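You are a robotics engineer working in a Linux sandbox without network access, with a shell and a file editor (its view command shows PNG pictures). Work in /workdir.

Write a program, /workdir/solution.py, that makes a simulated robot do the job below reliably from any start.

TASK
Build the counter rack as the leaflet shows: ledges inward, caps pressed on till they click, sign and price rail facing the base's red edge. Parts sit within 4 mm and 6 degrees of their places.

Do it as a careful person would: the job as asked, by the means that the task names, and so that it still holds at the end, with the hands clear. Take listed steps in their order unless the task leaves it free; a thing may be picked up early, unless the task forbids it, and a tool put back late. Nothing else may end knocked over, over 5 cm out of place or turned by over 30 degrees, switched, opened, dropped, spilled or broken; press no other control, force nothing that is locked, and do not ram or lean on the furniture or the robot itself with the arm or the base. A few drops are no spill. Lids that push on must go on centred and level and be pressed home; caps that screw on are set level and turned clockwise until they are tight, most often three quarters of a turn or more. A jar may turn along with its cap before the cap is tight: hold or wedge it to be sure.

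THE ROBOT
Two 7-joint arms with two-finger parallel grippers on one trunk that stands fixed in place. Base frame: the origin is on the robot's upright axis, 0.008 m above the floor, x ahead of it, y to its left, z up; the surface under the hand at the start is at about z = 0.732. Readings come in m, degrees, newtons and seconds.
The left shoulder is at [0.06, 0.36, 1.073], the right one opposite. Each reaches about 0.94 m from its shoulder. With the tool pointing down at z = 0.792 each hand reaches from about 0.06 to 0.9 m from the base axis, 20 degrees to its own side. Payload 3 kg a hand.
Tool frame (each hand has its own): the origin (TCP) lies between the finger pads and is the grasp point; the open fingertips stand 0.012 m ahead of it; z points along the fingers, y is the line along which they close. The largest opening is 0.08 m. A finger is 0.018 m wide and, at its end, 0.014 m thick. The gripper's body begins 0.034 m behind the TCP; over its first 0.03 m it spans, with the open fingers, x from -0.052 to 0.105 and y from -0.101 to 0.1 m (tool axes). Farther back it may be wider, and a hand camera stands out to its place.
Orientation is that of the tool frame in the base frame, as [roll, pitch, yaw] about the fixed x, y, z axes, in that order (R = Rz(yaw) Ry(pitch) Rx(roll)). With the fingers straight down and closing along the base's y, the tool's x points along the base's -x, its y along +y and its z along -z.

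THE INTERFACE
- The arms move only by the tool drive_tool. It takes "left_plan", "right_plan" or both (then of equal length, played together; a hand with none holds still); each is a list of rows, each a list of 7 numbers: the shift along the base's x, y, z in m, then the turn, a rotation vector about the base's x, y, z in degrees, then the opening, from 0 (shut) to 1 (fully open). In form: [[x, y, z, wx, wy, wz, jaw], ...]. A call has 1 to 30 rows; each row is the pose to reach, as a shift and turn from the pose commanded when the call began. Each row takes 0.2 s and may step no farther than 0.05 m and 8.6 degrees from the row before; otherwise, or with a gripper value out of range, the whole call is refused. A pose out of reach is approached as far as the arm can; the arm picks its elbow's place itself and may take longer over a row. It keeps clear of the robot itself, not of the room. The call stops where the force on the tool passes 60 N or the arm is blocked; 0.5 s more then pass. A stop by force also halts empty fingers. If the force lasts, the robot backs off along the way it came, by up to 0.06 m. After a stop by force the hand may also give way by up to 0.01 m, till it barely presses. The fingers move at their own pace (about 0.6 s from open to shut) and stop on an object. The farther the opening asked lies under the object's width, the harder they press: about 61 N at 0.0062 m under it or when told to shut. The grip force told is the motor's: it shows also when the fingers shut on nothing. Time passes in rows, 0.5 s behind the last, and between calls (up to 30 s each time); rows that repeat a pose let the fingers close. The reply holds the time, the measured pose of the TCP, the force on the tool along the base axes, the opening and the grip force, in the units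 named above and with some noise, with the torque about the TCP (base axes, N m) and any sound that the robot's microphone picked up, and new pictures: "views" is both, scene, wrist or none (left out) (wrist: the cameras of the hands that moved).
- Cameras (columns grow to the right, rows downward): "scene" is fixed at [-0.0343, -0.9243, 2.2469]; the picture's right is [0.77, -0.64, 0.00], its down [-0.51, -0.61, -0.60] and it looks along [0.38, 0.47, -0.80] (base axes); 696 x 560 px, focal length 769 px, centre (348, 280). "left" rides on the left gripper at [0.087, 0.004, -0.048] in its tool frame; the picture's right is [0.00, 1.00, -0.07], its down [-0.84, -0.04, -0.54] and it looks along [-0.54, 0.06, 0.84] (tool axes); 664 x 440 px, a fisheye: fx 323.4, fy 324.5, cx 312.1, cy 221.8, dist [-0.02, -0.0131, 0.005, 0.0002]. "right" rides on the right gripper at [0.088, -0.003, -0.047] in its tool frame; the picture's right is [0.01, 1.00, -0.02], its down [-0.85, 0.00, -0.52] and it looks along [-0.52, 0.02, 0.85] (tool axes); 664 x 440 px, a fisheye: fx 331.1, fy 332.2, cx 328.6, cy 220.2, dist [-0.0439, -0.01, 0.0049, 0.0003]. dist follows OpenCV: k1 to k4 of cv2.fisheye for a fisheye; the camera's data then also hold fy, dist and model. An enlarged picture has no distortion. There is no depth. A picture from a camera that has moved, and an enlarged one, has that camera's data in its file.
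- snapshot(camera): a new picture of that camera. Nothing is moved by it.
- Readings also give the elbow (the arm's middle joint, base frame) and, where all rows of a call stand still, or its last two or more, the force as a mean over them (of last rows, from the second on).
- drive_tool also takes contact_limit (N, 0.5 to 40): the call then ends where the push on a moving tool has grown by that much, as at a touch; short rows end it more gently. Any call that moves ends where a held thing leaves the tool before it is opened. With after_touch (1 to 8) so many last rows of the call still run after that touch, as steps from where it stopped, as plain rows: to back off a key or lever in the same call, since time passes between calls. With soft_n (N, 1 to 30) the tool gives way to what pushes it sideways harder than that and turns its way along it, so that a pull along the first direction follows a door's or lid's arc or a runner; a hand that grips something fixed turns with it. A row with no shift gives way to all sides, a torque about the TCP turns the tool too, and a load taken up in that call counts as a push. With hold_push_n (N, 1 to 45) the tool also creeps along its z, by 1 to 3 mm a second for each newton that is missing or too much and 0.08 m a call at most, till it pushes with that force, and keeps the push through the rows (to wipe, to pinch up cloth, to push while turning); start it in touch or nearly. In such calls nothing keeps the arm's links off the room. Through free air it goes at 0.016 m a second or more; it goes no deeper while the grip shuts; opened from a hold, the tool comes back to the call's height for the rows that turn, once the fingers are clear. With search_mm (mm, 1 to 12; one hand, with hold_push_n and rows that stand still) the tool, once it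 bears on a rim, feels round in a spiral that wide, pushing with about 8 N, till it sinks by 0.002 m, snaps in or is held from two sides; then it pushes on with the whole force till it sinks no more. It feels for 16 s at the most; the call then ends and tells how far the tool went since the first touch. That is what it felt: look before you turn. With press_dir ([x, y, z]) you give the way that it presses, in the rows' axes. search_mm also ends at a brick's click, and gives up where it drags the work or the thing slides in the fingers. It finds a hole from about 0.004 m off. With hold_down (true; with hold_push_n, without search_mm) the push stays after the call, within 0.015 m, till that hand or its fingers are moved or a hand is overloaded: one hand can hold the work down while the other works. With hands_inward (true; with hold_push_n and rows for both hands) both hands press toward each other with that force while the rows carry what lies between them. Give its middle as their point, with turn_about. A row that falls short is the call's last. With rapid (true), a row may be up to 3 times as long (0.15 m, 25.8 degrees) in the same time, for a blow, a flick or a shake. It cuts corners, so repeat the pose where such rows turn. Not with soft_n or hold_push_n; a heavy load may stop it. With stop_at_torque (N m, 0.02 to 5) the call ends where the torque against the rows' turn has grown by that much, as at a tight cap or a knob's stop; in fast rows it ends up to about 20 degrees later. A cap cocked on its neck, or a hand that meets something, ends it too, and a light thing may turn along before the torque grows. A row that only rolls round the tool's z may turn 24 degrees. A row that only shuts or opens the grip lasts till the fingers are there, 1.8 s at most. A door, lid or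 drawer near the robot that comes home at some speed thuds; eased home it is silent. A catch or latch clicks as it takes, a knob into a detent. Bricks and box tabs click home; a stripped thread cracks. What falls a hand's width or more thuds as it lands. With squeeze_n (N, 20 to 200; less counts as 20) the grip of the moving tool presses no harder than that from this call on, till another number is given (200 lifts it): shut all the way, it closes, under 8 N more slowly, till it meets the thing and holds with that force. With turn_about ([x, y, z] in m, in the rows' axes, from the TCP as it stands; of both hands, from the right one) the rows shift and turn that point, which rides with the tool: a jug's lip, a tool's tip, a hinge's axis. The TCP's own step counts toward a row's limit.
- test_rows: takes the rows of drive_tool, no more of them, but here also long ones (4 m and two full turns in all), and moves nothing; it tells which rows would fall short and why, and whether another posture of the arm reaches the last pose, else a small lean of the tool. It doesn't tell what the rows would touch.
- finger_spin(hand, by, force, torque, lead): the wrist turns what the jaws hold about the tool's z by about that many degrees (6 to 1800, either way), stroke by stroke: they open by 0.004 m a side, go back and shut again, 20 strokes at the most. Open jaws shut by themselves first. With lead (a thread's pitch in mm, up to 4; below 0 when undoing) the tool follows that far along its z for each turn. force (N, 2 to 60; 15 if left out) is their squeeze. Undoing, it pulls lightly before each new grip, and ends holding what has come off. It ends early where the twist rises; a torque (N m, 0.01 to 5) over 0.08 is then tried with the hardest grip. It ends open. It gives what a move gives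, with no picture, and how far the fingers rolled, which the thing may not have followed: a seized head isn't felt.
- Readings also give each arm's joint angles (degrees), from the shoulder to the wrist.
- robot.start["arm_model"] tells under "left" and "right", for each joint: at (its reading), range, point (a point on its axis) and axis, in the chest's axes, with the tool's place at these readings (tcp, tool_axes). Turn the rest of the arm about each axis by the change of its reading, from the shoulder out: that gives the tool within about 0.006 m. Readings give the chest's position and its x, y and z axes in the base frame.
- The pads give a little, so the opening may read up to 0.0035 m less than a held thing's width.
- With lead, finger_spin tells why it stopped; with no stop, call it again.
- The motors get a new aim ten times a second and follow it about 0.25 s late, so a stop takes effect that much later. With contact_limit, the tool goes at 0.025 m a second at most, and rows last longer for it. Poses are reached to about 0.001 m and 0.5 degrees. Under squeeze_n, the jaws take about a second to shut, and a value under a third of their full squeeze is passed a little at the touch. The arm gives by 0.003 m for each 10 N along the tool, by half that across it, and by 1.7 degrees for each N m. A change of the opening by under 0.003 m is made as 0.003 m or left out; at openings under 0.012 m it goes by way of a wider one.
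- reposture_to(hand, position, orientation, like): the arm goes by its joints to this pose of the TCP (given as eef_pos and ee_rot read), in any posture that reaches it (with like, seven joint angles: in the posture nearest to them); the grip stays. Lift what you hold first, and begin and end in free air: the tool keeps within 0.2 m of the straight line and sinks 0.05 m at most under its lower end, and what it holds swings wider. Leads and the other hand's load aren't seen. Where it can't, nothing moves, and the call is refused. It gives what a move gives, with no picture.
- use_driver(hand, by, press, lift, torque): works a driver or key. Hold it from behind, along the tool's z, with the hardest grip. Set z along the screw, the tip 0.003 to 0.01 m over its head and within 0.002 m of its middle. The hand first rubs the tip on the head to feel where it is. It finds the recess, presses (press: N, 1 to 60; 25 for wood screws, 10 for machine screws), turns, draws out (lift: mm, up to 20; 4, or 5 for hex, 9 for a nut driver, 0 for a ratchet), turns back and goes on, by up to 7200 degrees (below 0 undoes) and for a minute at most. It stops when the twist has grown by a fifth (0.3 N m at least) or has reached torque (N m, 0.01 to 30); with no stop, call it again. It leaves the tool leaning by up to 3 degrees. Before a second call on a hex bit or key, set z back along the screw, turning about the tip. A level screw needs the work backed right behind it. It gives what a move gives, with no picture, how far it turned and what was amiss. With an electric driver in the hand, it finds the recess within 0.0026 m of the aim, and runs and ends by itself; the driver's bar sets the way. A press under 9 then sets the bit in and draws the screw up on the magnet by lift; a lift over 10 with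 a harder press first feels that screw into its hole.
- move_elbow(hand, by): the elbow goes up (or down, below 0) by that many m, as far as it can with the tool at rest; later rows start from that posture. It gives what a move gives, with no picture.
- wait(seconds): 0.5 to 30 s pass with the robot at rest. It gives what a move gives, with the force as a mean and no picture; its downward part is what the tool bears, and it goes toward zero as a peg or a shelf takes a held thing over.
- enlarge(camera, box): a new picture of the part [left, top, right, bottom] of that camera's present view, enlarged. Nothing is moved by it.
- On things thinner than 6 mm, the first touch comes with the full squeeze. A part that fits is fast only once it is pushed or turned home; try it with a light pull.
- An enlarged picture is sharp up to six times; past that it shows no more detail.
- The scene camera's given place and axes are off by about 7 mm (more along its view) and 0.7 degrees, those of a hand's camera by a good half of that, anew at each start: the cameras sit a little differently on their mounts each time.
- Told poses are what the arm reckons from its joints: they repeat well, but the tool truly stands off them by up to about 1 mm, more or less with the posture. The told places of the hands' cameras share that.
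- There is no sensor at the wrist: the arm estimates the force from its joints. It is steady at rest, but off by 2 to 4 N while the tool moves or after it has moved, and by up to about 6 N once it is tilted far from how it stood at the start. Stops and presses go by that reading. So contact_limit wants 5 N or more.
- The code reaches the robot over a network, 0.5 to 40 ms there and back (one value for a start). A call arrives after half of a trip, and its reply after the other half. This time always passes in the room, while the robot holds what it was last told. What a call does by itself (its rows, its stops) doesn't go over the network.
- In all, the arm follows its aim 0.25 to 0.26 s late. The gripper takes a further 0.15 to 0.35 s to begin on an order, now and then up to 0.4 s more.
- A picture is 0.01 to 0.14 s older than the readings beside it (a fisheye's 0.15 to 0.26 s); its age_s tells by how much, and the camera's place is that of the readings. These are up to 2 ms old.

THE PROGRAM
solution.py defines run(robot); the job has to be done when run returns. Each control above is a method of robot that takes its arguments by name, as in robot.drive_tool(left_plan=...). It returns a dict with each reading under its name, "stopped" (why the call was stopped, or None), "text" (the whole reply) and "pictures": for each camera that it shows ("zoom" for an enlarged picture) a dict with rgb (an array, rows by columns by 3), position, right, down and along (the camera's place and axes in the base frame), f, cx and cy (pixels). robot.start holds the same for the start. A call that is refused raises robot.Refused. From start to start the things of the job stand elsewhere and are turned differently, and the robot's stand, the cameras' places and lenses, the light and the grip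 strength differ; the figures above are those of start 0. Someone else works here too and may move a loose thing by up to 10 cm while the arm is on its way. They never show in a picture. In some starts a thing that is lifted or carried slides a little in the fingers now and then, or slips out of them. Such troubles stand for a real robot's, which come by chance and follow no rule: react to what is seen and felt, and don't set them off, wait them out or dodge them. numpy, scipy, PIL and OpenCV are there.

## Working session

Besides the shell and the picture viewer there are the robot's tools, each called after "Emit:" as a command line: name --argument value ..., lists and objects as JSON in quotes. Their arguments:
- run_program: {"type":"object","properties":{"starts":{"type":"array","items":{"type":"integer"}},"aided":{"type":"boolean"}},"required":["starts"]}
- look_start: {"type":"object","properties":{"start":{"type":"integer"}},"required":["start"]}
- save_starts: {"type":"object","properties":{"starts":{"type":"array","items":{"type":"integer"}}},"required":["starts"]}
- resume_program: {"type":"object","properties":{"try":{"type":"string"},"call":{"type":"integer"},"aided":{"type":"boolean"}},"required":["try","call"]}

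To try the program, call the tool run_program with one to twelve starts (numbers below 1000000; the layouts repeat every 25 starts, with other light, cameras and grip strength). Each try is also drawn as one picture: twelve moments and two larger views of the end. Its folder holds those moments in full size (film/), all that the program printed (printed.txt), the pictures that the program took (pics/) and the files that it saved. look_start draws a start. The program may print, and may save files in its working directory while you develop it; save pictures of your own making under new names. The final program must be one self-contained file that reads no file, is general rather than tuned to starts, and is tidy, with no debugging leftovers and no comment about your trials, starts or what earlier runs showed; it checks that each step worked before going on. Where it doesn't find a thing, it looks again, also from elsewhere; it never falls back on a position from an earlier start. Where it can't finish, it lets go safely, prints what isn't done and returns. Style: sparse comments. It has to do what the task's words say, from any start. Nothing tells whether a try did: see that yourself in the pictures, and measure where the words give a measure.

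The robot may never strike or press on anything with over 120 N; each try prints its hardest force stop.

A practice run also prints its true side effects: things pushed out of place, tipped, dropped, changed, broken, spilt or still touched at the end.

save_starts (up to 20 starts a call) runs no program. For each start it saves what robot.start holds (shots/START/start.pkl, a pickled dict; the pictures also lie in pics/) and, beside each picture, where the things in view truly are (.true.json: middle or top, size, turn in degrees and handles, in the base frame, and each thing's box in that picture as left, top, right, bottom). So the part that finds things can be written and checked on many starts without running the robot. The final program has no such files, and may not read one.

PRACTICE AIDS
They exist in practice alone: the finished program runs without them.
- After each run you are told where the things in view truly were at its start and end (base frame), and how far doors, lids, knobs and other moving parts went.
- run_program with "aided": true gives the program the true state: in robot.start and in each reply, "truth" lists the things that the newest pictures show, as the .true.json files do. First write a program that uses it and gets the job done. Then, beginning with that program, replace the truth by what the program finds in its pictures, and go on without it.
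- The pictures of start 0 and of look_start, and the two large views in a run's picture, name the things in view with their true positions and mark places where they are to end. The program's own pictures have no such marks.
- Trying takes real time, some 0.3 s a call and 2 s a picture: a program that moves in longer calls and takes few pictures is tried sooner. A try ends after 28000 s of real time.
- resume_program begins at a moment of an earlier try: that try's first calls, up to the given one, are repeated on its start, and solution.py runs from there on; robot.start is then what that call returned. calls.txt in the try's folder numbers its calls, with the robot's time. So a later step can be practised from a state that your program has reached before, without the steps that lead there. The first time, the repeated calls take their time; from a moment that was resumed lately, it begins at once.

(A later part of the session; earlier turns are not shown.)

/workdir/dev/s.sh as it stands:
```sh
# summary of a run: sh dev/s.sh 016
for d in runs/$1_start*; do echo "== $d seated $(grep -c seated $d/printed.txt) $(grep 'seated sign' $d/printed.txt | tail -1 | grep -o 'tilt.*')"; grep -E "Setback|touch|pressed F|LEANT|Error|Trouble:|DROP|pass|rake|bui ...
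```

Emit:
run_program --starts '[322,326,327,328,329,330,331]'

```text
start 322: the program ran to its end; ended at 1496 s after 1050 calls; force stops 0; side effects: none; picture: runs/055_start322/film.png
truly, at the start (base frame, m): shelf board middle [0.593, 0.474, 0.749], turned 6.0 degrees; yellow header sign middle [0.823, 0.414, 0.781], turned 113.0 degrees; green price rail middle [0.778, 0.395, 0.762], turned 113.0 degrees; shelf board middle [0.644, 0.326, 0.749], turned -1.0 degrees; counter rack base middle [0.742, 0.093, 0.752], turned -79.0 degrees; long beam middle [0.589, 0.096, 0.743], turned -87.0 degrees; long beam middle [0.552, 0.057, 0.743], turned -87.0 degrees; short beam middle [0.831, -0.06, 0.743], turned 5.0 degrees; short beam middle [0.828, -0.121, 0.743], turned 3.0 degrees; short beam middle [0.857, -0.155, 0.743], turned 5.0 degrees; long beam middle [0.671, -0.254, 0.743], turned -77.0 degrees; long beam middle [0.613, -0.255, 0.743], turned -77.0 degrees; short beam middle [0.852, -0.207, 0.743], turned -7.0 degrees; rack post middle [0.904, -0.265, 0.827], turned 89.0 degrees; rack post middle [0.851, -0.264, 0.827], turned -1.0 degrees; rack post middle [0.913, -0.323, 0.827], turned -1.0 degrees
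truly, at the end (base frame, m): shelf board middle [0.641, 0.005, 0.897], turned 101.0 degrees; yellow header sign middle [0.705, 0.017, 0.921], turned -79.0 degrees; green price rail middle [0.575, -0.007, 0.902], turned -79.0 degrees; shelf board middle [0.64, 0.005, 0.81], turned 101.0 degrees; counter rack base middle [0.64, 0.005, 0.752], turned -79.0 degrees; long beam middle [0.702, 0.017, 0.889], turned 101.0 degrees; long beam middle [0.579, -0.006, 0.889], turned -79.0 degrees; short beam middle [0.621, 0.109, 0.889], turned -169.0 degrees; short beam middle [0.621, 0.11, 0.802], turned -169.0 degrees; short beam middle [0.659, -0.099, 0.802], turned 11.0 degrees; long beam middle [0.702, 0.017, 0.801], turned 101.0 degrees; long beam middle [0.579, -0.006, 0.801], turned -79.0 degrees; short beam middle [0.66, -0.099, 0.889], turned 11.0 degrees; rack post middle [0.683, 0.122, 0.827], turned -169.0 degrees; rack post middle [0.559, 0.099, 0.827], turned -80.0 degrees; rack post middle [0.722, -0.088, 0.827], turned 101.0 degrees
                                                                                                                                                                                                                                                                                                                                                                                                                                                                                                                                                                                                                                                                                                                                                                                                                                                                                                                                                                                                                                                                                                                                                                                                                                                                                                                                                                                            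                                                                                                                                                                                                                                                                                                                                                                                                                                                                                                                                                                                                                                                                                                                                                                                                                                                                                                                                                                                                                                                                                                                                                                             
real 1564 cpu 163 mem 433

start 326: the program ran to its end; ended at 1621 s after 1107 calls; force stops 0; side effects: none; picture: runs/055_start326/film.png
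truly, at the start (base frame, m): shelf board middle [0.671, 0.491, 0.763], turned 7.0 degrees; yellow header sign middle [0.936, 0.374, 0.796], turned 70.0 degrees; green price rail middle [0.89, 0.391, 0.777], turned 70.0 degrees; shelf board middle [0.641, 0.312, 0.763], turned 6.0 degrees; counter rack base middle [0.756, 0.088, 0.767], turned -68.0 degrees; long beam middle [0.624, 0.005, 0.758], turned -85.0 degrees; long beam middle [0.556, 0.02, 0.758], turned -85.0 degrees; short beam middle [0.815, -0.075, 0.758], turned 9.0 degrees; short beam middle [0.805, -0.118, 0.758], turned 2.0 degrees; short beam middle [0.823, -0.171, 0.758], turned 5.0 degrees; long beam middle [0.661, -0.244, 0.758], turned -93.0 degrees; long beam middle [0.606, -0.217, 0.758], turned -77.0 degrees; short beam middle [0.83, -0.216, 0.758], turned 23.0 degrees; rack post middle [0.846, -0.262, 0.843], turned 117.0 degrees; rack post middle [0.799, -0.286, 0.843], turned 27.0 degrees; rack post middle [0.881, -0.311, 0.843], turned 27.0 degrees
truly, at the end (base frame, m): shelf board middle [0.665, -0.035, 0.825], turned 112.0 degrees; yellow header sign middle [0.725, -0.01, 0.937], turned -68.0 degrees; green price rail middle [0.603, -0.061, 0.918], turned -68.0 degrees; shelf board middle [0.664, -0.036, 0.913], turned 112.0 degrees; counter rack base middle [0.664, -0.036, 0.767], turned -68.0 degrees; long beam middle [0.722, -0.012, 0.816], turned 112.0 degrees; long beam middle [0.606, -0.059, 0.816], turned -68.0 degrees; short beam middle [0.624, 0.063, 0.816], turned -158.0 degrees; short beam middle [0.705, -0.134, 0.816], turned 22.0 degrees; short beam middle [0.705, -0.134, 0.905], turned 23.0 degrees; long beam middle [0.722, -0.012, 0.905], turned 112.0 degrees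; long beam middle [0.606, -0.059, 0.905], turned -68.0 degrees; short beam middle [0.624, 0.063, 0.905], turned -158.0 degrees; rack post middle [0.682, 0.088, 0.843], turned -158.0 degrees; rack post middle [0.646, -0.159, 0.843], turned 22.0 degrees; rack post middle [0.764, -0.111, 0.843], turned 112.0 degrees
                                                                                                                                                                                                                                                                                                                                                                                                                                                                                                                                                                                                                                                                                                                                                                                                                                                                                                                                                                                                                                                                                                                                                                                                                                                                                                                                                                                                                                                                                                                                                                                                                                                                                                                                                                                                                                                                                                                                                                                                                                                                                                                                                                    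                                                                                                                                                                                                                                                                                                                                                                                                     
real 1690 cpu 203 mem 419

start 327: the program ran to its end; ended at 1397 s after 1000 calls; force stops 0; side effects: none; picture: runs/055_start327/film.png
truly, at the start (base frame, m): shelf board middle [0.624, 0.457, 0.753], turned -9.0 degrees; yellow header sign middle [0.881, 0.363, 0.785], turned 57.0 degrees; green price rail middle [0.841, 0.389, 0.766], turned 57.0 degrees; shelf board middle [0.655, 0.269, 0.753], turned 5.0 degrees; counter rack base middle [0.752, 0.039, 0.756], turned -76.0 degrees; long beam middle [0.626, 0.004, 0.748], turned -78.0 degrees; long beam middle [0.556, 0.076, 0.748], turned -93.0 degrees; short beam middle [0.81, -0.122, 0.748], turned -2.0 degrees; short beam middle [0.787, -0.166, 0.748], turned 7.0 degrees; short beam middle [0.827, -0.221, 0.748], turned 7.0 degrees; long beam middle [0.619, -0.276, 0.748], turned -95.0 degrees; long beam middle [0.579, -0.251, 0.748], turned -91.0 degrees; short beam middle [0.801, -0.275, 0.748], turned 15.0 degrees; rack post middle [0.882, -0.322, 0.831], turned 89.0 degrees; rack post middle [0.83, -0.32, 0.831], turned -1.0 degrees; rack post middle [0.891, -0.38, 0.831], turned -4.0 degrees
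truly, at the end (base frame, m): shelf board middle [0.647, -0.005, 0.9], turned -76.0 degrees; yellow header sign middle [0.711, 0.01, 0.924], turned -76.0 degrees; green price rail middle [0.584, -0.023, 0.905], turned -76.0 degrees; shelf board middle [0.647, -0.005, 0.813], turned 104.0 degrees; counter rack base middle [0.647, -0.005, 0.756], turned -76.0 degrees; long beam middle [0.707, 0.009, 0.805], turned 104.0 degrees; long beam middle [0.707, 0.01, 0.892], turned 104.0 degrees; short beam middle [0.674, -0.107, 0.805], turned 14.0 degrees; short beam middle [0.622, 0.096, 0.805], turned -166.0 degrees; short beam middle [0.622, 0.096, 0.892], turned -166.0 degrees; long beam middle [0.588, -0.021, 0.805], turned -76.0 degrees; long beam middle [0.588, -0.021, 0.892], turned -76.0 degrees; short beam middle [0.674, -0.106, 0.892], turned 14.0 degrees; rack post middle [0.682, 0.112, 0.831], turned -166.0 degrees; rack post middle [0.734, -0.092, 0.831], turned 104.0 degrees; rack post middle [0.561, 0.082, 0.831], turned -76.0 degrees
                                                                                                                                                                                                                                                                                                                                                                                                                                                                                                                                                                                                                                                                                                                                                                                                                                                                                                                                                                                                                                                                                                                                                                                                                                                                                                                                                                                        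                                                                                                                                                                                                                                                                                                                                                                                                                                                                                                                                                                                                                                                                                                                                                                                                                                                                                                                                                                                                                                                                                                                                                                                 
real 1484 cpu 149 mem 462

start 328: the program ran to its end; ended at 1414 s after 994 calls; force stops 0; side effects: none; picture: runs/055_start328/film.png
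truly, at the start (base frame, m): shelf board middle [0.66, 0.443, 0.754], turned 2.0 degrees; yellow header sign middle [0.875, 0.352, 0.787], turned -89.0 degrees; green price rail middle [0.826, 0.351, 0.767], turned -89.0 degrees; shelf board middle [0.672, 0.265, 0.754], turned 1.0 degrees; counter rack base middle [0.776, 0.047, 0.758], turned -90.0 degrees; long beam middle [0.582, 0.04, 0.749], turned -88.0 degrees; long beam middle [0.629, 0.053, 0.749], turned -91.0 degrees; short beam middle [0.817, -0.123, 0.749], turned -11.0 degrees; short beam middle [0.789, -0.193, 0.749], turned -4.0 degrees; short beam middle [0.817, -0.242, 0.749], turned -15.0 degrees; long beam middle [0.608, -0.228, 0.749], turned -91.0 degrees; long beam middle [0.564, -0.192, 0.749], turned -88.0 degrees; short beam middle [0.769, -0.297, 0.749], turned -4.0 degrees; rack post middle [0.846, -0.367, 0.834], turned 74.0 degrees; rack post middle [0.795, -0.353, 0.834], turned -16.0 degrees; rack post middle [0.839, -0.427, 0.834], turned -16.0 degrees
truly, at the end (base frame, m): shelf board middle [0.634, 0.026, 0.816], turned 90.0 degrees; yellow header sign middle [0.701, 0.025, 0.929], turned -90.0 degrees; green price rail middle [0.567, 0.025, 0.909], turned -90.0 degrees; shelf board middle [0.635, 0.026, 0.904], turned 90.0 degrees; counter rack base middle [0.634, 0.025, 0.758], turned -90.0 degrees; long beam middle [0.697, 0.025, 0.896], turned 90.0 degrees; long beam middle [0.571, 0.026, 0.807], turned -90.0 degrees; short beam middle [0.634, -0.082, 0.808], turned 0.0 degrees; short beam middle [0.634, -0.081, 0.896], turned -1.0 degrees; short beam middle [0.634, 0.132, 0.896], turned 180.0 degrees; long beam middle [0.571, 0.026, 0.896], turned -90.0 degrees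; long beam middle [0.697, 0.024, 0.807], turned 90.0 degrees; short beam middle [0.635, 0.132, 0.808], turned 180.0 degrees; rack post middle [0.698, 0.133, 0.834], turned 180.0 degrees; rack post middle [0.698, -0.083, 0.834], turned 90.0 degrees; rack post middle [0.57, -0.082, 0.834], turned 0.0 degrees
                                                                                                                                                                                                                                                                                                                                                                                                                                                                                                                                                                                                                                                                                                                                                                                                                                                                                                                                                                                                                                                                                                                                                                                                                                                                                                                                                                                                                                                                                                                                                                                                                                                                                                                                                                                                                                                                                                                                                                                                                                                                                                                                                                           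                                                                                                                                                                                                                                                                                                                                                                                              
real 1507 cpu 144 mem 409

start 329: the program ran to its end; ended at 1459 s after 1063 calls; force stops 0; side effects: none; picture: runs/055_start329/film.png
truly, at the start (base frame, m): shelf board middle [0.655, 0.434, 0.754], turned -3.0 degrees; yellow header sign middle [0.865, 0.342, 0.788], turned -91.0 degrees; green price rail middle [0.814, 0.343, 0.768], turned -91.0 degrees; shelf board middle [0.658, 0.274, 0.754], turned 6.0 degrees; counter rack base middle [0.761, 0.046, 0.757], turned -85.0 degrees; long beam middle [0.627, 0.077, 0.748], turned -81.0 degrees; long beam middle [0.566, 0.087, 0.748], turned -80.0 degrees; short beam middle [0.79, -0.135, 0.748], turned -4.0 degrees; short beam middle [0.819, -0.173, 0.748], turned 2.0 degrees; short beam middle [0.81, -0.21, 0.748], turned 2.0 degrees; long beam middle [0.644, -0.293, 0.748], turned -90.0 degrees; long beam middle [0.582, -0.295, 0.748], turned -99.0 degrees; short beam middle [0.848, -0.253, 0.748], turned 4.0 degrees; rack post middle [0.89, -0.324, 0.836], turned 92.0 degrees; rack post middle [0.835, -0.326, 0.836], turned 2.0 degrees; rack post middle [0.903, -0.384, 0.836], turned 2.0 degrees
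truly, at the end (base frame, m): shelf board middle [0.644, 0.0, 0.908], turned -85.0 degrees; yellow header sign middle [0.712, 0.005, 0.934], turned -85.0 degrees; green price rail middle [0.575, -0.005, 0.913], turned -85.0 degrees; shelf board middle [0.643, 0.0, 0.817], turned 95.0 degrees; counter rack base middle [0.644, 0.0, 0.757], turned -85.0 degrees; long beam middle [0.709, 0.006, 0.9], turned 95.0 degrees; long beam middle [0.58, -0.005, 0.809], turned -85.0 degrees; short beam middle [0.654, -0.11, 0.809], turned 5.0 degrees; short beam middle [0.635, 0.11, 0.809], turned -175.0 degrees; short beam middle [0.635, 0.11, 0.9], turned -175.0 degrees; long beam middle [0.58, -0.005, 0.9], turned -85.0 degrees; long beam middle [0.709, 0.005, 0.809], turned 95.0 degrees; short beam middle [0.654, -0.109, 0.9], turned 4.0 degrees; rack post middle [0.7, 0.116, 0.836], turned -175.0 degrees; rack post middle [0.588, -0.116, 0.836], turned 5.0 degrees; rack post middle [0.719, -0.105, 0.836], turned 95.0 degrees
                                                                                                                                                                                                                                                                                                                                                                                                                                                                                                                                                                                                                                                                                                                                                                                                                                                                                                                                                                                                                                                                                                                                                                                                                                                                                                                                                                                                                   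                                                                                                                                                                                                                                                                                                                                                                                                                                                                                                                                                                                                                                                                                                                                                                                                                                                                                                                                                                                                                                                                                                                                                      
real 1573 cpu 143 mem 407

start 330: the program ran to its end; ended at 1422 s after 1005 calls; force stops 0; side effects: none; picture: runs/055_start330/film.png
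truly, at the start (base frame, m): shelf board middle [0.639, 0.488, 0.766], turned -7.0 degrees; yellow header sign middle [0.85, 0.403, 0.8], turned 97.0 degrees; green price rail middle [0.799, 0.396, 0.78], turned 97.0 degrees; shelf board middle [0.659, 0.297, 0.766], turned 5.0 degrees; counter rack base middle [0.805, 0.086, 0.77], turned -83.0 degrees; long beam middle [0.62, 0.013, 0.76], turned -98.0 degrees; long beam middle [0.56, 0.014, 0.76], turned -87.0 degrees; short beam middle [0.842, -0.097, 0.76], turned -1.0 degrees; short beam middle [0.832, -0.149, 0.76], turned 9.0 degrees; short beam middle [0.851, -0.19, 0.76], turned 17.0 degrees; long beam middle [0.673, -0.216, 0.76], turned -84.0 degrees; long beam middle [0.596, -0.219, 0.76], turned -93.0 degrees; short beam middle [0.862, -0.243, 0.76], turned 11.0 degrees; rack post middle [0.845, -0.334, 0.848], turned 114.0 degrees; rack post middle [0.795, -0.356, 0.848], turned 24.0 degrees; rack post middle [0.88, -0.385, 0.848], turned 24.0 degrees
truly, at the end (base frame, m): shelf board middle [0.638, 0.055, 0.83], turned -83.0 degrees; yellow header sign middle [0.708, 0.063, 0.947], turned -83.0 degrees; green price rail middle [0.57, 0.046, 0.926], turned -83.0 degrees; shelf board middle [0.639, 0.055, 0.921], turned 97.0 degrees; counter rack base middle [0.639, 0.054, 0.77], turned -83.0 degrees; long beam middle [0.574, 0.047, 0.821], turned -83.0 degrees; long beam middle [0.704, 0.062, 0.913], turned 97.0 degrees; short beam middle [0.652, -0.056, 0.821], turned 7.0 degrees; short beam middle [0.627, 0.165, 0.821], turned -173.0 degrees; short beam middle [0.626, 0.164, 0.913], turned -173.0 degrees; long beam middle [0.704, 0.061, 0.821], turned 97.0 degrees; long beam middle [0.574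, 0.047, 0.913], turned -83.0 degrees; short beam middle [0.653, -0.056, 0.913], turned 7.0 degrees; rack post middle [0.692, 0.173, 0.848], turned -173.0 degrees; rack post middle [0.56, 0.158, 0.848], turned -83.0 degrees; rack post middle [0.718, -0.049, 0.848], turned 97.0 degrees
                                                                                                                                                                                                                                                                                                                                                                                                                                                                                                                                                                                                                                                                                                                                                                                                                                                                                                                                                                                                                                                                                                                                                                                                                                                                                                                                                                                                                                                                                                                                                                                                                                                                                                                                                                                                                                                                                                                                                                                                                                                                                                                                                                                                  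                                                                                                                                                                                                                                                                                                                                                                       
real 1525 cpu 129 mem 406

start 331: the program ran to its end; ended at 1680 s after 1124 calls; force stops 0; side effects: none; picture: runs/055_start331/film.png
truly, at the start (base frame, m): shelf board middle [0.648, 0.441, 0.759], turned 9.0 degrees; yellow header sign middle [0.856, 0.337, 0.792], turned 94.0 degrees; green price rail middle [0.807, 0.333, 0.772], turned -86.0 degrees; shelf board middle [0.665, 0.275, 0.759], turned 2.0 degrees; counter rack base middle [0.749, 0.031, 0.762], turned -82.0 degrees; long beam middle [0.617, 0.008, 0.753], turned -87.0 degrees; long beam middle [0.565, 0.086, 0.753], turned -93.0 degrees; short beam middle [0.877, -0.131, 0.753], turned -6.0 degrees; short beam middle [0.82, -0.182, 0.753], turned 13.0 degrees; short beam middle [0.856, -0.22, 0.753], turned 3.0 degrees; long beam middle [0.655, -0.221, 0.753], turned -87.0 degrees; long beam middle [0.59, -0.285, 0.753], turned -101.0 degrees; short beam middle [0.821, -0.277, 0.753], turned 6.0 degrees; rack post middle [0.832, -0.343, 0.839], turned 86.0 degrees; rack post middle [0.779, -0.339, 0.839], turned -4.0 degrees; rack post middle [0.837, -0.403, 0.839], turned 0.0 degrees
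truly, at the end (base frame, m): shelf board middle [0.645, 0.0, 0.909], turned 98.0 degrees; yellow header sign middle [0.711, 0.008, 0.934], turned -82.0 degrees; green price rail middle [0.578, -0.01, 0.914], turned -82.0 degrees; shelf board middle [0.644, -0.001, 0.82], turned 98.0 degrees; counter rack base middle [0.645, -0.001, 0.762], turned -82.0 degrees; long beam middle [0.708, 0.007, 0.901], turned 98.0 degrees; long beam middle [0.583, -0.01, 0.812], turned -82.0 degrees; short beam middle [0.661, -0.107, 0.812], turned 8.0 degrees; short beam middle [0.63, 0.106, 0.812], turned -172.0 degrees; short beam middle [0.66, -0.107, 0.901], turned 8.0 degrees; long beam middle [0.583, -0.009, 0.901], turned -82.0 degrees; long beam middle [0.708, 0.007, 0.812], turned 98.0 degrees; short beam middle [0.631, 0.106, 0.901], turned -172.0 degrees; rack post middle [0.724, -0.099, 0.839], turned 98.0 degrees; rack post middle [0.597, -0.117, 0.839], turned 8.0 degrees; rack post middle [0.567, 0.097, 0.839], turned -82.0 degrees
                                                                                                                                                                                                                                                                                                                                                                                                                                                                                                                                                                                                                                                                                                                                                                                                                                                                                                                                                                                                                                                                                                                                                                                                                                                                                                                                                                                                     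                                                                                                                                                                                                                                                                                                                                                                                                                                                                                                                                                                                                                                                                                                                                                                                                                                                                                                                                                                                                                                                                                                                                                                    
real 1696 cpu 211 mem 431
```

```bash
cd /workdir && sh dev/s.sh 055
```

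```text
== runs/055_start322 seated 36 tilt 3.7
[1050/207] The rack is built.
== runs/055_start326 seated 36 tilt 3.7
[977/188] rake price rail [-35.08  12.9    0.  ] [0.9  0.39 0.8 ] [ 0.47 -0.17 -0.87] [-0.
[1107/213] The rack is built.
== runs/055_start327 seated 28 tilt 3.8
[1000/199] The rack is built.
== runs/055_start328 seated 33 tilt 3.9
[994/198] The rack is built.
== runs/055_start329 seated 35 tilt 4.1
[1063/204] The rack is built.
== runs/055_start330 seated 31 tilt 3.8
[1005/198] The rack is built.
== runs/055_start331 seated 37 tilt 4.0
[86/23] Setback: a long beam is not where it was
[1124/218] The rack is built.
```

View /workdir/runs/055_start331/film.png

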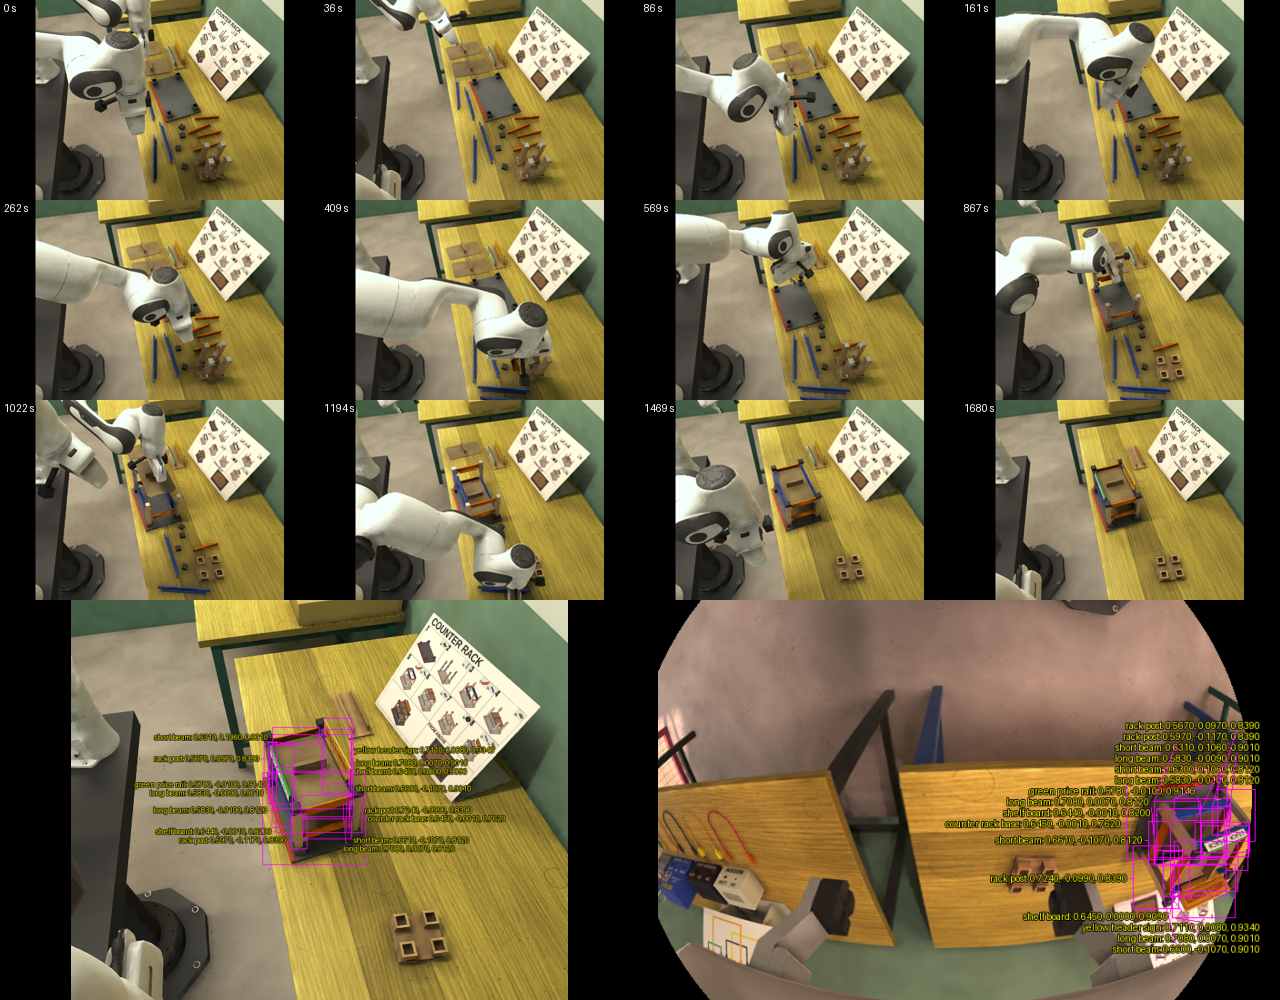

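Emit:
run_program --starts '[332,333,334,335,336,337,338]'

```text
start 332: the program ran to its end; ended at 2188 s after 1403 calls; force stops 0; side effects: none; picture: runs/056_start332/film.png
truly, at the start (base frame, m): shelf board middle [0.694, 0.421, 0.761], turned -24.0 degrees; yellow header sign middle [0.916, 0.283, 0.793], turned -83.0 degrees; green price rail middle [0.868, 0.277, 0.774], turned -83.0 degrees; shelf board middle [0.678, 0.199, 0.761], turned 3.0 degrees; counter rack base middle [0.785, -0.031, 0.764], turned -82.0 degrees; long beam middle [0.614, 0.006, 0.755], turned -92.0 degrees; long beam middle [0.568, -0.047, 0.755], turned -91.0 degrees; short beam middle [0.796, -0.203, 0.755], turned 17.0 degrees; short beam middle [0.794, -0.253, 0.755], turned 2.0 degrees; short beam middle [0.782, -0.295, 0.755], turned -1.0 degrees; long beam middle [0.643, -0.311, 0.755], turned -80.0 degrees; long beam middle [0.579, -0.281, 0.755], turned -92.0 degrees; short beam middle [0.822, -0.359, 0.755], turned 2.0 degrees; rack post middle [0.79, -0.413, 0.839], turned 125.0 degrees; rack post middle [0.747, -0.443, 0.839], turned 35.0 degrees; rack post middle [0.832, -0.455, 0.839], turned 30.0 degrees
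truly, at the end (base frame, m): shelf board middle [0.66, -0.024, 0.821], turned -82.0 degrees; yellow header sign middle [0.725, -0.016, 0.932], turned -82.0 degrees; green price rail middle [0.594, -0.034, 0.913], turned -82.0 degrees; shelf board middle [0.66, -0.025, 0.908], turned 98.0 degrees; counter rack base middle [0.66, -0.024, 0.764], turned -82.0 degrees; long beam middle [0.722, -0.016, 0.9], turned 98.0 degrees; long beam middle [0.599, -0.033, 0.9], turned -82.0 degrees; short beam middle [0.674, -0.129, 0.9], turned 8.0 degrees; short beam middle [0.674, -0.129, 0.813], turned 8.0 degrees; short beam middle [0.646, 0.08, 0.813], turned -172.0 degrees; long beam middle [0.599, -0.033, 0.813], turned -82.0 degrees; long beam middle [0.722, -0.016, 0.813], turned 98.0 degrees; short beam middle [0.647, 0.08, 0.9], turned -172.0 degrees; rack post middle [0.708, 0.089, 0.839], turned -172.0 degrees; rack post middle [0.584, 0.072, 0.839], turned -82.0 degrees; rack post middle [0.737, -0.121, 0.839], turned 98.0 degrees
                                                                                                                                                                                                                                                                                                                                                                                                                                                                                                                                                                                                                                                                                                                                                                                                                                                                                                                                                                                                                                                                                                                                                                                                                                                                                                                                                                                                    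                                                                                                                                                                                                                                                                                                                                                                                                                                                                                                                                                                                                                                                                                                                                                                                                                                                                                                                                                                                                                                                                                                                                                                     
real 2135 cpu 277 mem 432

start 333: the program ran to its end; ended at 1741 s after 1167 calls; force stops 0; side effects: none; picture: runs/056_start333/film.png
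truly, at the start (base frame, m): shelf board middle [0.687, 0.369, 0.754], turned 15.0 degrees; yellow header sign middle [0.909, 0.225, 0.786], turned 91.0 degrees; green price rail middle [0.862, 0.224, 0.767], turned 91.0 degrees; shelf board middle [0.659, 0.194, 0.754], turned 0.0 degrees; counter rack base middle [0.782, -0.029, 0.758], turned -94.0 degrees; long beam middle [0.648, -0.057, 0.749], turned -94.0 degrees; long beam middle [0.568, -0.065, 0.749], turned -88.0 degrees; short beam middle [0.747, -0.185, 0.749], turned 0.0 degrees; short beam middle [0.773, -0.245, 0.749], turned 2.0 degrees; short beam middle [0.76, -0.324, 0.749], turned -12.0 degrees; long beam middle [0.623, -0.331, 0.749], turned -100.0 degrees; long beam middle [0.569, -0.344, 0.749], turned -98.0 degrees; short beam middle [0.888, -0.309, 0.749], turned 1.0 degrees; rack post middle [0.815, -0.445, 0.831], turned 71.0 degrees; rack post middle [0.767, -0.428, 0.831], turned -19.0 degrees; rack post middle [0.805, -0.501, 0.831], turned -15.0 degrees
truly, at the end (base frame, m): shelf board middle [0.662, -0.03, 0.898], turned 86.0 degrees; yellow header sign middle [0.725, -0.035, 0.921], turned -94.0 degrees; green price rail middle [0.598, -0.025, 0.903], turned -94.0 degrees; shelf board middle [0.661, -0.03, 0.813], turned 86.0 degrees; counter rack base middle [0.661, -0.03, 0.758], turned -94.0 degrees; long beam middle [0.722, -0.034, 0.89], turned 86.0 degrees; long beam middle [0.602, -0.025, 0.89], turned -94.0 degrees; short beam middle [0.67, 0.072, 0.89], turned 175.0 degrees; short beam middle [0.654, -0.132, 0.805], turned -4.0 degrees; short beam middle [0.669, 0.072, 0.805], turned 176.0 degrees; long beam middle [0.722, -0.035, 0.805], turned 86.0 degrees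; long beam middle [0.602, -0.025, 0.805], turned -94.0 degrees; short beam middle [0.654, -0.132, 0.89], turned -4.0 degrees; rack post middle [0.715, -0.137, 0.831], turned 86.0 degrees; rack post middle [0.593, -0.128, 0.831], turned -4.0 degrees; rack post middle [0.609, 0.078, 0.831], turned -94.0 degrees
                                                                                                                                                                                                                                                                                                                                                                                                                                                                                                                                                                                                                                                                                                                                                                                                                                                                                                                                                                                                                                                                                                                                                                                                                                                                                                                                                                                                                                                                                                                                                                                                                                                                                                                                                                                                                                                                                                                                                                                                                                                                                                                                                                        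                                                                                                                                                                                                                                                                                                                                                                                                 
real 1927 cpu 252 mem 415

start 334: the program ran to its end; ended at 1565 s after 1094 calls; force stops 0; side effects: none; picture: runs/056_start334/film.png
truly, at the start (base frame, m): shelf board middle [0.677, 0.39, 0.757], turned 4.0 degrees; yellow header sign middle [0.914, 0.327, 0.791], turned -89.0 degrees; green price rail middle [0.863, 0.326, 0.771], turned 91.0 degrees; shelf board middle [0.692, 0.226, 0.757], turned -3.0 degrees; counter rack base middle [0.753, -0.01, 0.761], turned -90.0 degrees; long beam middle [0.614, -0.017, 0.752], turned -99.0 degrees; long beam middle [0.571, -0.031, 0.752], turned -95.0 degrees; short beam middle [0.806, -0.182, 0.752], turned -4.0 degrees; short beam middle [0.799, -0.232, 0.752], turned -5.0 degrees; short beam middle [0.818, -0.283, 0.752], turned 0.0 degrees; long beam middle [0.658, -0.333, 0.752], turned -87.0 degrees; long beam middle [0.603, -0.248, 0.752], turned -107.0 degrees; short beam middle [0.824, -0.325, 0.752], turned -8.0 degrees; rack post middle [0.819, -0.386, 0.84], turned 127.0 degrees; rack post middle [0.775, -0.42, 0.84], turned 37.0 degrees; rack post middle [0.864, -0.429, 0.84], turned 37.0 degrees
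truly, at the end (base frame, m): shelf board middle [0.649, -0.012, 0.821], turned 90.0 degrees; yellow header sign middle [0.719, -0.011, 0.938], turned -90.0 degrees; green price rail middle [0.579, -0.012, 0.918], turned -90.0 degrees; shelf board middle [0.65, -0.012, 0.913], turned -90.0 degrees; counter rack base middle [0.649, -0.011, 0.761], turned -90.0 degrees; long beam middle [0.715, -0.012, 0.904], turned 90.0 degrees; long beam middle [0.584, -0.011, 0.812], turned -90.0 degrees; short beam middle [0.65, 0.1, 0.813], turned 180.0 degrees; short beam middle [0.649, -0.123, 0.813], turned 0.0 degrees; short beam middle [0.649, -0.123, 0.904], turned 0.0 degrees; long beam middle [0.715, -0.012, 0.812], turned 90.0 degrees; long beam middle [0.584, -0.011, 0.904], turned -90.0 degrees; short beam middle [0.651, 0.1, 0.904], turned 180.0 degrees; rack post middle [0.715, -0.124, 0.84], turned 90.0 degrees; rack post middle [0.584, 0.101, 0.84], turned -90.0 degrees; rack post middle [0.716, 0.101, 0.84], turned 180.0 degrees
                                                                                                                                                                                                                                                                                                                                                                                                                                                                                                                                                                                                                                                                                                                                                                                                                                                                                                                                                                                                                                                                                                                                                                                                                                                                                                                                                                                                   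                                                                                                                                                                                                                                                                                                                                                                                                                                                                                                                                                                                                                                                                                                                                                                                                                                                                                                                                                                                                                                                                                                                                                                      
real 1626 cpu 140 mem 406

start 335: the program ran to its end; ended at 1556 s after 1052 calls; force stops 0; side effects: none; picture: runs/056_start335/film.png
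truly, at the start (base frame, m): shelf board middle [0.735, 0.407, 0.754], turned -20.0 degrees; yellow header sign middle [0.942, 0.259, 0.786], turned -122.0 degrees; green price rail middle [0.901, 0.285, 0.767], turned -122.0 degrees; shelf board middle [0.701, 0.227, 0.754], turned -1.0 degrees; counter rack base middle [0.756, -0.037, 0.757], turned -83.0 degrees; long beam middle [0.612, -0.009, 0.748], turned -91.0 degrees; long beam middle [0.569, -0.045, 0.748], turned -92.0 degrees; short beam middle [0.805, -0.194, 0.748], turned 2.0 degrees; short beam middle [0.797, -0.226, 0.748], turned 2.0 degrees; short beam middle [0.779, -0.281, 0.748], turned 15.0 degrees; long beam middle [0.64, -0.281, 0.748], turned -100.0 degrees; long beam middle [0.564, -0.336, 0.748], turned -89.0 degrees; short beam middle [0.837, -0.318, 0.748], turned 5.0 degrees; rack post middle [0.817, -0.386, 0.832], turned 90.0 degrees; rack post middle [0.764, -0.386, 0.832], turned 0.0 degrees; rack post middle [0.826, -0.444, 0.832], turned 0.0 degrees
truly, at the end (base frame, m): shelf board middle [0.65, -0.016, 0.901], turned -82.0 degrees; yellow header sign middle [0.714, -0.007, 0.925], turned -82.0 degrees; green price rail middle [0.584, -0.025, 0.906], turned -82.0 degrees; shelf board middle [0.65, -0.015, 0.814], turned -82.0 degrees; counter rack base middle [0.649, -0.016, 0.757], turned -82.0 degrees; long beam middle [0.588, -0.024, 0.893], turned -82.0 degrees; long beam middle [0.711, -0.008, 0.806], turned 98.0 degrees; short beam middle [0.637, 0.089, 0.806], turned -172.0 degrees; short beam middle [0.664, -0.12, 0.893], turned 8.0 degrees; short beam middle [0.664, -0.12, 0.806], turned 7.0 degrees; long beam middle [0.588, -0.023, 0.806], turned -82.0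 degrees; long beam middle [0.711, -0.007, 0.893], turned 98.0 degrees; short beam middle [0.636, 0.089, 0.893], turned -172.0 degrees; rack post middle [0.698, 0.098, 0.832], turned -172.0 degrees; rack post middle [0.601, -0.129, 0.832], turned 8.0 degrees; rack post middle [0.574, 0.081, 0.832], turned -82.0 degrees
                                                                                                                                                                                                                                                                                                                                                                                                                                                                                                                                                                                                                                                                                                                                                                                                                                                                                                                                                                                                                                                                                                                                                                                                                                                                                                                                                                                                                                                                                                                                                                                                                                                                                                                                                                                                                                                                                                                                                                                                                                                                                                                                                               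                                                                                                                                                                                                                                                                                                                                                                                                          
real 1649 cpu 157 mem 452

start 336: the program ran to its end; ended at 1668 s after 1144 calls; force stops 0; side effects: none; picture: runs/056_start336/film.png
truly, at the start (base frame, m): shelf board middle [0.718, 0.4, 0.765], turned -42.0 degrees; yellow header sign middle [0.931, 0.236, 0.799], turned 108.0 degrees; green price rail middle [0.883, 0.22, 0.779], turned 108.0 degrees; shelf board middle [0.672, 0.209, 0.765], turned -8.0 degrees; counter rack base middle [0.767, -0.049, 0.769], turned -87.0 degrees; long beam middle [0.612, -0.114, 0.76], turned -103.0 degrees; long beam middle [0.574, 0.006, 0.76], turned -85.0 degrees; short beam middle [0.783, -0.226, 0.76], turned 10.0 degrees; short beam middle [0.772, -0.287, 0.76], turned -11.0 degrees; short beam middle [0.767, -0.331, 0.76], turned 3.0 degrees; long beam middle [0.587, -0.369, 0.76], turned -95.0 degrees; long beam middle [0.534, -0.336, 0.76], turned -101.0 degrees; short beam middle [0.791, -0.368, 0.76], turned 2.0 degrees; rack post middle [0.845, -0.427, 0.847], turned 106.0 degrees; rack post middle [0.793, -0.442, 0.847], turned 16.0 degrees; rack post middle [0.872, -0.483, 0.847], turned 16.0 degrees
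truly, at the end (base frame, m): shelf board middle [0.65, -0.049, 0.92], turned -86.0 degrees; yellow header sign middle [0.718, -0.044, 0.945], turned -87.0 degrees; green price rail middle [0.581, -0.054, 0.925], turned -87.0 degrees; shelf board middle [0.651, -0.049, 0.829], turned -87.0 degrees; counter rack base middle [0.65, -0.049, 0.769], turned -87.0 degrees; long beam middle [0.585, -0.053, 0.82], turned -87.0 degrees; long beam middle [0.715, -0.046, 0.82], turned 93.0 degrees; short beam middle [0.657, -0.159, 0.911], turned 4.0 degrees; short beam middle [0.644, 0.061, 0.82], turned -177.0 degrees; short beam middle [0.657, -0.16, 0.82], turned 3.0 degrees; long beam middle [0.715, -0.045, 0.911], turned 93.0 degrees; long beam middle [0.585, -0.053, 0.911], turned -87.0 degrees; short beam middle [0.644, 0.061, 0.911], turned -177.0 degrees; rack post middle [0.709, 0.065, 0.847], turned -177.0 degrees; rack post middle [0.591, -0.165, 0.847], turned 3.0 degrees; rack post middle [0.722, -0.157, 0.847], turned 93.0 degrees
                                                                                                                                                                                                                                                                                                                                                                                                                                                                                                                                                                                                                                                                                                                                                                                                                                                                                                                                                                                                                                                                                                                                                                                                                                                                                                                                                                                               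                                                                                                                                                                                                                                                                                                                                                                                                                                                                                                                                                                                                                                                                                                                                                                                                                                                                                                                                                                                                                                                                                                                                                                          
real 1754 cpu 159 mem 414

start 337: the program ran to its end; ended at 1759 s after 1142 calls; force stops 0; side effects: none; picture: runs/056_start337/film.png
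truly, at the start (base frame, m): shelf board middle [0.696, 0.385, 0.756], turned -9.0 degrees; yellow header sign middle [0.904, 0.268, 0.789], turned -94.0 degrees; green price rail middle [0.854, 0.272, 0.769], turned -94.0 degrees; shelf board middle [0.685, 0.225, 0.756], turned -4.0 degrees; counter rack base middle [0.76, -0.015, 0.759], turned -81.0 degrees; long beam middle [0.627, -0.05, 0.75], turned -90.0 degrees; long beam middle [0.587, -0.004, 0.75], turned -89.0 degrees; short beam middle [0.778, -0.187, 0.75], turned 10.0 degrees; short beam middle [0.812, -0.254, 0.75], turned 7.0 degrees; short beam middle [0.825, -0.288, 0.75], turned 5.0 degrees; long beam middle [0.627, -0.325, 0.75], turned -81.0 degrees; long beam middle [0.57, -0.347, 0.75], turned -87.0 degrees; short beam middle [0.815, -0.344, 0.75], turned 13.0 degrees; rack post middle [0.92, -0.372, 0.836], turned 101.0 degrees; rack post middle [0.868, -0.385, 0.836], turned 14.0 degrees; rack post middle [0.944, -0.427, 0.836], turned 14.0 degrees
truly, at the end (base frame, m): shelf board middle [0.66, -0.031, 0.906], turned -81.0 degrees; yellow header sign middle [0.727, -0.02, 0.931], turned -81.0 degrees; green price rail middle [0.594, -0.04, 0.911], turned -81.0 degrees; shelf board middle [0.661, -0.03, 0.817], turned -81.0 degrees; counter rack base middle [0.66, -0.03, 0.759], turned -81.0 degrees; long beam middle [0.598, -0.04, 0.809], turned -82.0 degrees; long beam middle [0.723, -0.02, 0.898], turned 99.0 degrees; short beam middle [0.645, 0.076, 0.809], turned -171.0 degrees; short beam middle [0.645, 0.076, 0.898], turned -171.0 degrees; short beam middle [0.677, -0.136, 0.809], turned 9.0 degrees; long beam middle [0.599, -0.04, 0.898], turned -82.0 degrees; long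 beam middle [0.723, -0.021, 0.809], turned 99.0 degrees; short beam middle [0.676, -0.136, 0.898], turned 9.0 degrees; rack post middle [0.708, 0.086, 0.835], turned -171.0 degrees; rack post middle [0.614, -0.147, 0.835], turned 9.0 degrees; rack post middle [0.74, -0.128, 0.835], turned 99.0 degrees
                                                                                                                                                                                                                                                                                                                                                                                                                                                                                                                                                                                                                                                                                                                                                                                                                                                                                                                                                                                                                                                                                                                                                                                                                                                                                                                                                                                                                                                                                                                                                                                                                                                                                                                                                                                                                                                                                                                                                                                                                                                                                                                                                                                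                                                                                                                                                                                                                                                                                                                                                                                         
real 1926 cpu 312 mem 418

start 338: the program ran to its end; ended at 3604 s after 2000 calls; force stops 0; side effects: rack post on the floor; picture: runs/056_start338/film.png
truly, at the start (base frame, m): shelf board middle [0.666, 0.407, 0.764], turned -2.0 degrees; yellow header sign middle [0.887, 0.263, 0.796], turned 95.0 degrees; green price rail middle [0.84, 0.259, 0.777], turned -85.0 degrees; shelf board middle [0.654, 0.226, 0.764], turned -19.0 degrees; counter rack base middle [0.746, -0.041, 0.768], turned -95.0 degrees; long beam middle [0.637, 0.0, 0.759], turned -95.0 degrees; long beam middle [0.557, 0.01, 0.759], turned -89.0 degrees; short beam middle [0.775, -0.216, 0.759], turned 9.0 degrees; short beam middle [0.813, -0.255, 0.759], turned -1.0 degrees; short beam middle [0.807, -0.288, 0.759], turned -1.0 degrees; long beam middle [0.609, -0.344, 0.759], turned -93.0 degrees; long beam middle [0.558, -0.255, 0.759], turned -101.0 degrees; short beam middle [0.833, -0.34, 0.759], turned -8.0 degrees; rack post middle [0.838, -0.446, 0.84], turned 89.0 degrees; rack post middle [0.787, -0.445, 0.84], turned -1.0 degrees; rack post middle [0.846, -0.502, 0.84], turned -1.0 degrees
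truly, at the end (base frame, m): shelf board middle [0.666, 0.407, 0.764], turned -2.0 degrees; yellow header sign middle [0.887, 0.263, 0.796], turned 95.0 degrees; green price rail middle [0.84, 0.259, 0.777], turned -85.0 degrees; shelf board middle [0.654, 0.226, 0.764], turned -19.0 degrees; counter rack base middle [0.674, 0.004, 0.768], turned -98.0 degrees; long beam middle [0.733, -0.359, 0.759], turned 165.0 degrees; long beam middle [0.557, 0.01, 0.759], turned -89.0 degrees; short beam middle [0.732, -0.171, 0.759], turned 7.0 degrees; short beam middle [0.683, 0.295, 0.751], turned 163.0 degrees; short beam middle [0.66, -0.097, 0.815], turned -8.0 degrees; long beam middle [0.609, -0.344, 0.759], turned -93.0 degrees; long beam middle [0.558, -0.255, 0.759], turned -101.0 degrees; short beam middle [0.682, 0.102, 0.783], turned 172.0 degrees; rack post middle [0.72, -0.106, 0.84], turned 82.0 degrees; rack post middle [0.758, 0.095, 0.84], turned -98.0 degrees; rack post middle [0.325, 0.201, 0.021], turned -168.0 degrees
                                                                                                                                                                                                                                                                                                                                                                                                                                                                                                                                                                                                                                                                                                                                                                                                                                                                                                                                                                                                                                                                                                                                                                                                                                                                                                                                                                                                  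                                                                                                                                                                                                                                                                                                                                                                                                                                                                                                                                                                                                                                                                                                                                                                                                                                                                                                                                                                                                                                                                                                                                                                       
real 3532 cpu 704 mem 432
```

```bash
cd /workdir && sh dev/s.sh 056
```

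```text
== runs/056_start332 seated 89 tilt 3.9
[419/85] Setback: a long beam is not where it was
[912/188] rake price rail [-36.74  -4.26  -0.  ] [0.88 0.28 0.79] [ 0.34  0.04 -0.94] [0.9
[935/191] Setback: a sign is not where it was
[980/202] rake sign [ 0. 40.  0.] [0.89 0.29 0.83] [ 0.32 -0.56 -0.77] [ 0.38 -0.66  0.64]
[990/203] Setback: a sign is not where it was
[1037/214] rake sign [ 0. 40.  0.] [0.89 0.22 0.83] [ 0.32 -0.56 -0.77] [-0.38  0.66 -0.64
[1046/215] Setback: a sign stands otherwise than it seemed
[1067/219] rake sign [ 0. 70.  0.] [0.89 0.19 0.83] [ 0.38 -0.66 -0.64] [ 0.32 -0.56  0.77
[1075/220] Setback: a sign is not where it was
[1119/231] Setback: no hand can take a sign
[1169/242] Setback: no hand can take a sign
[1264/261] Setback: the fingers missed a price rail
[1403/287] The rack is built.
== runs/056_start333 seated 45 tilt 3.7
[234/47] Setback: a post slipped out of the fingers
[1013/212] rake price rail [-41.93  -0.67   0.  ] [0.88 0.23 0.79] [ 0.34  0.01 -0.94] [0.
[1037/215] Setback: a sign stands otherwise than it seemed
[1167/241] The rack is built.
== runs/056_start334 seated 38 tilt 3.6
[915/179] rake price rail [-35.46  -0.39   0.  ] [0.88 0.33 0.79] [ 0.34  0.   -0.94] [0.9
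[1094/208] The rack is built.
== runs/056_start335 seated 48 tilt 4.1
[847/176] rake price rail [-33.59  21.2   -0.  ] [0.91 0.28 0.79] [ 0.54 -0.34 -0.77] [-0.
[919/190] rake price rail [-13.36   9.17  -0.  ] [0.89 0.29 0.79] [ 0.41 -0.28 -0.87] [-0.
[1052/211] The rack is built.
== runs/056_start336 seated 52 tilt 3.7
[503/103] Setback: a board is not where it was
[919/188] rake price rail [-30.72 -10.08   0.  ] [0.9  0.23 0.8 ] [ 0.48  0.16 -0.87] [-0.
[1018/205] rake price rail [-12.99  -4.92  -0.  ] [0.88 0.22 0.8 ] [ 0.47  0.18 -0.87] [0.
[1049/210] rake price rail [-12.07  -4.54  -0.  ] [0.88 0.22 0.8 ] [ 0.47  0.18 -0.87] [-0
[1144/227] The rack is built.
== runs/056_start337 seated 50 tilt 3.7
[139/29] Setback: a short beam slipped out of the fingers
[370/75] pass [0.64 0.24 1.07] [ 0.05  0.7  -0.71] [ 0.2  -0.61 -0.76] [-34.59   0.    30.
[811/166] Setback: a cap slipped out of the fingers
[868/179] pass [0.64 0.24 1.07] [-0.23  0.97 -0.02] [ 0.23 -0.97  0.02] [ 0.    0.   15.36
[1142/228] The rack is built.
== runs/056_start338 seated 105 
[183/36] Setback: a post stands otherwise than it seemed
[269/53] Setback: a post slipped out of the fingers
[421/87] Setback: the lower left beam may not sit right
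[439/91] Setback: the lower left beam does not sit right
[562/115] Setback: the lower left beam may not sit right
[582/119] Setback: the lower left beam does not sit right
[649/131] Setback: a short beam is not where it was
[705/143] Setback: a short beam stands otherwise than it seemed
[731/148] Setback: a short beam stands otherwise than it seemed
[804/159] Setback: the rack has moved
[814/161] Setback: a short beam slipped out of the fingers
[863/172] Setback: the rack is not where it was
[908/183] Setback: the post 4 does not sit right
[1023/212] Setback: a short beam is not where it was
[1119/232] Setback: the lower left beam may not sit right
[1138/236] Setback: the lower left beam does not sit right
[1178/248] Setback: a short beam stands otherwise than it seemed
[1200/253] Setback: a short beam is not where it was
[1297/277] Setback: the lower left beam may not sit right
[1313/281] Setback: the lower left beam does not sit right
```

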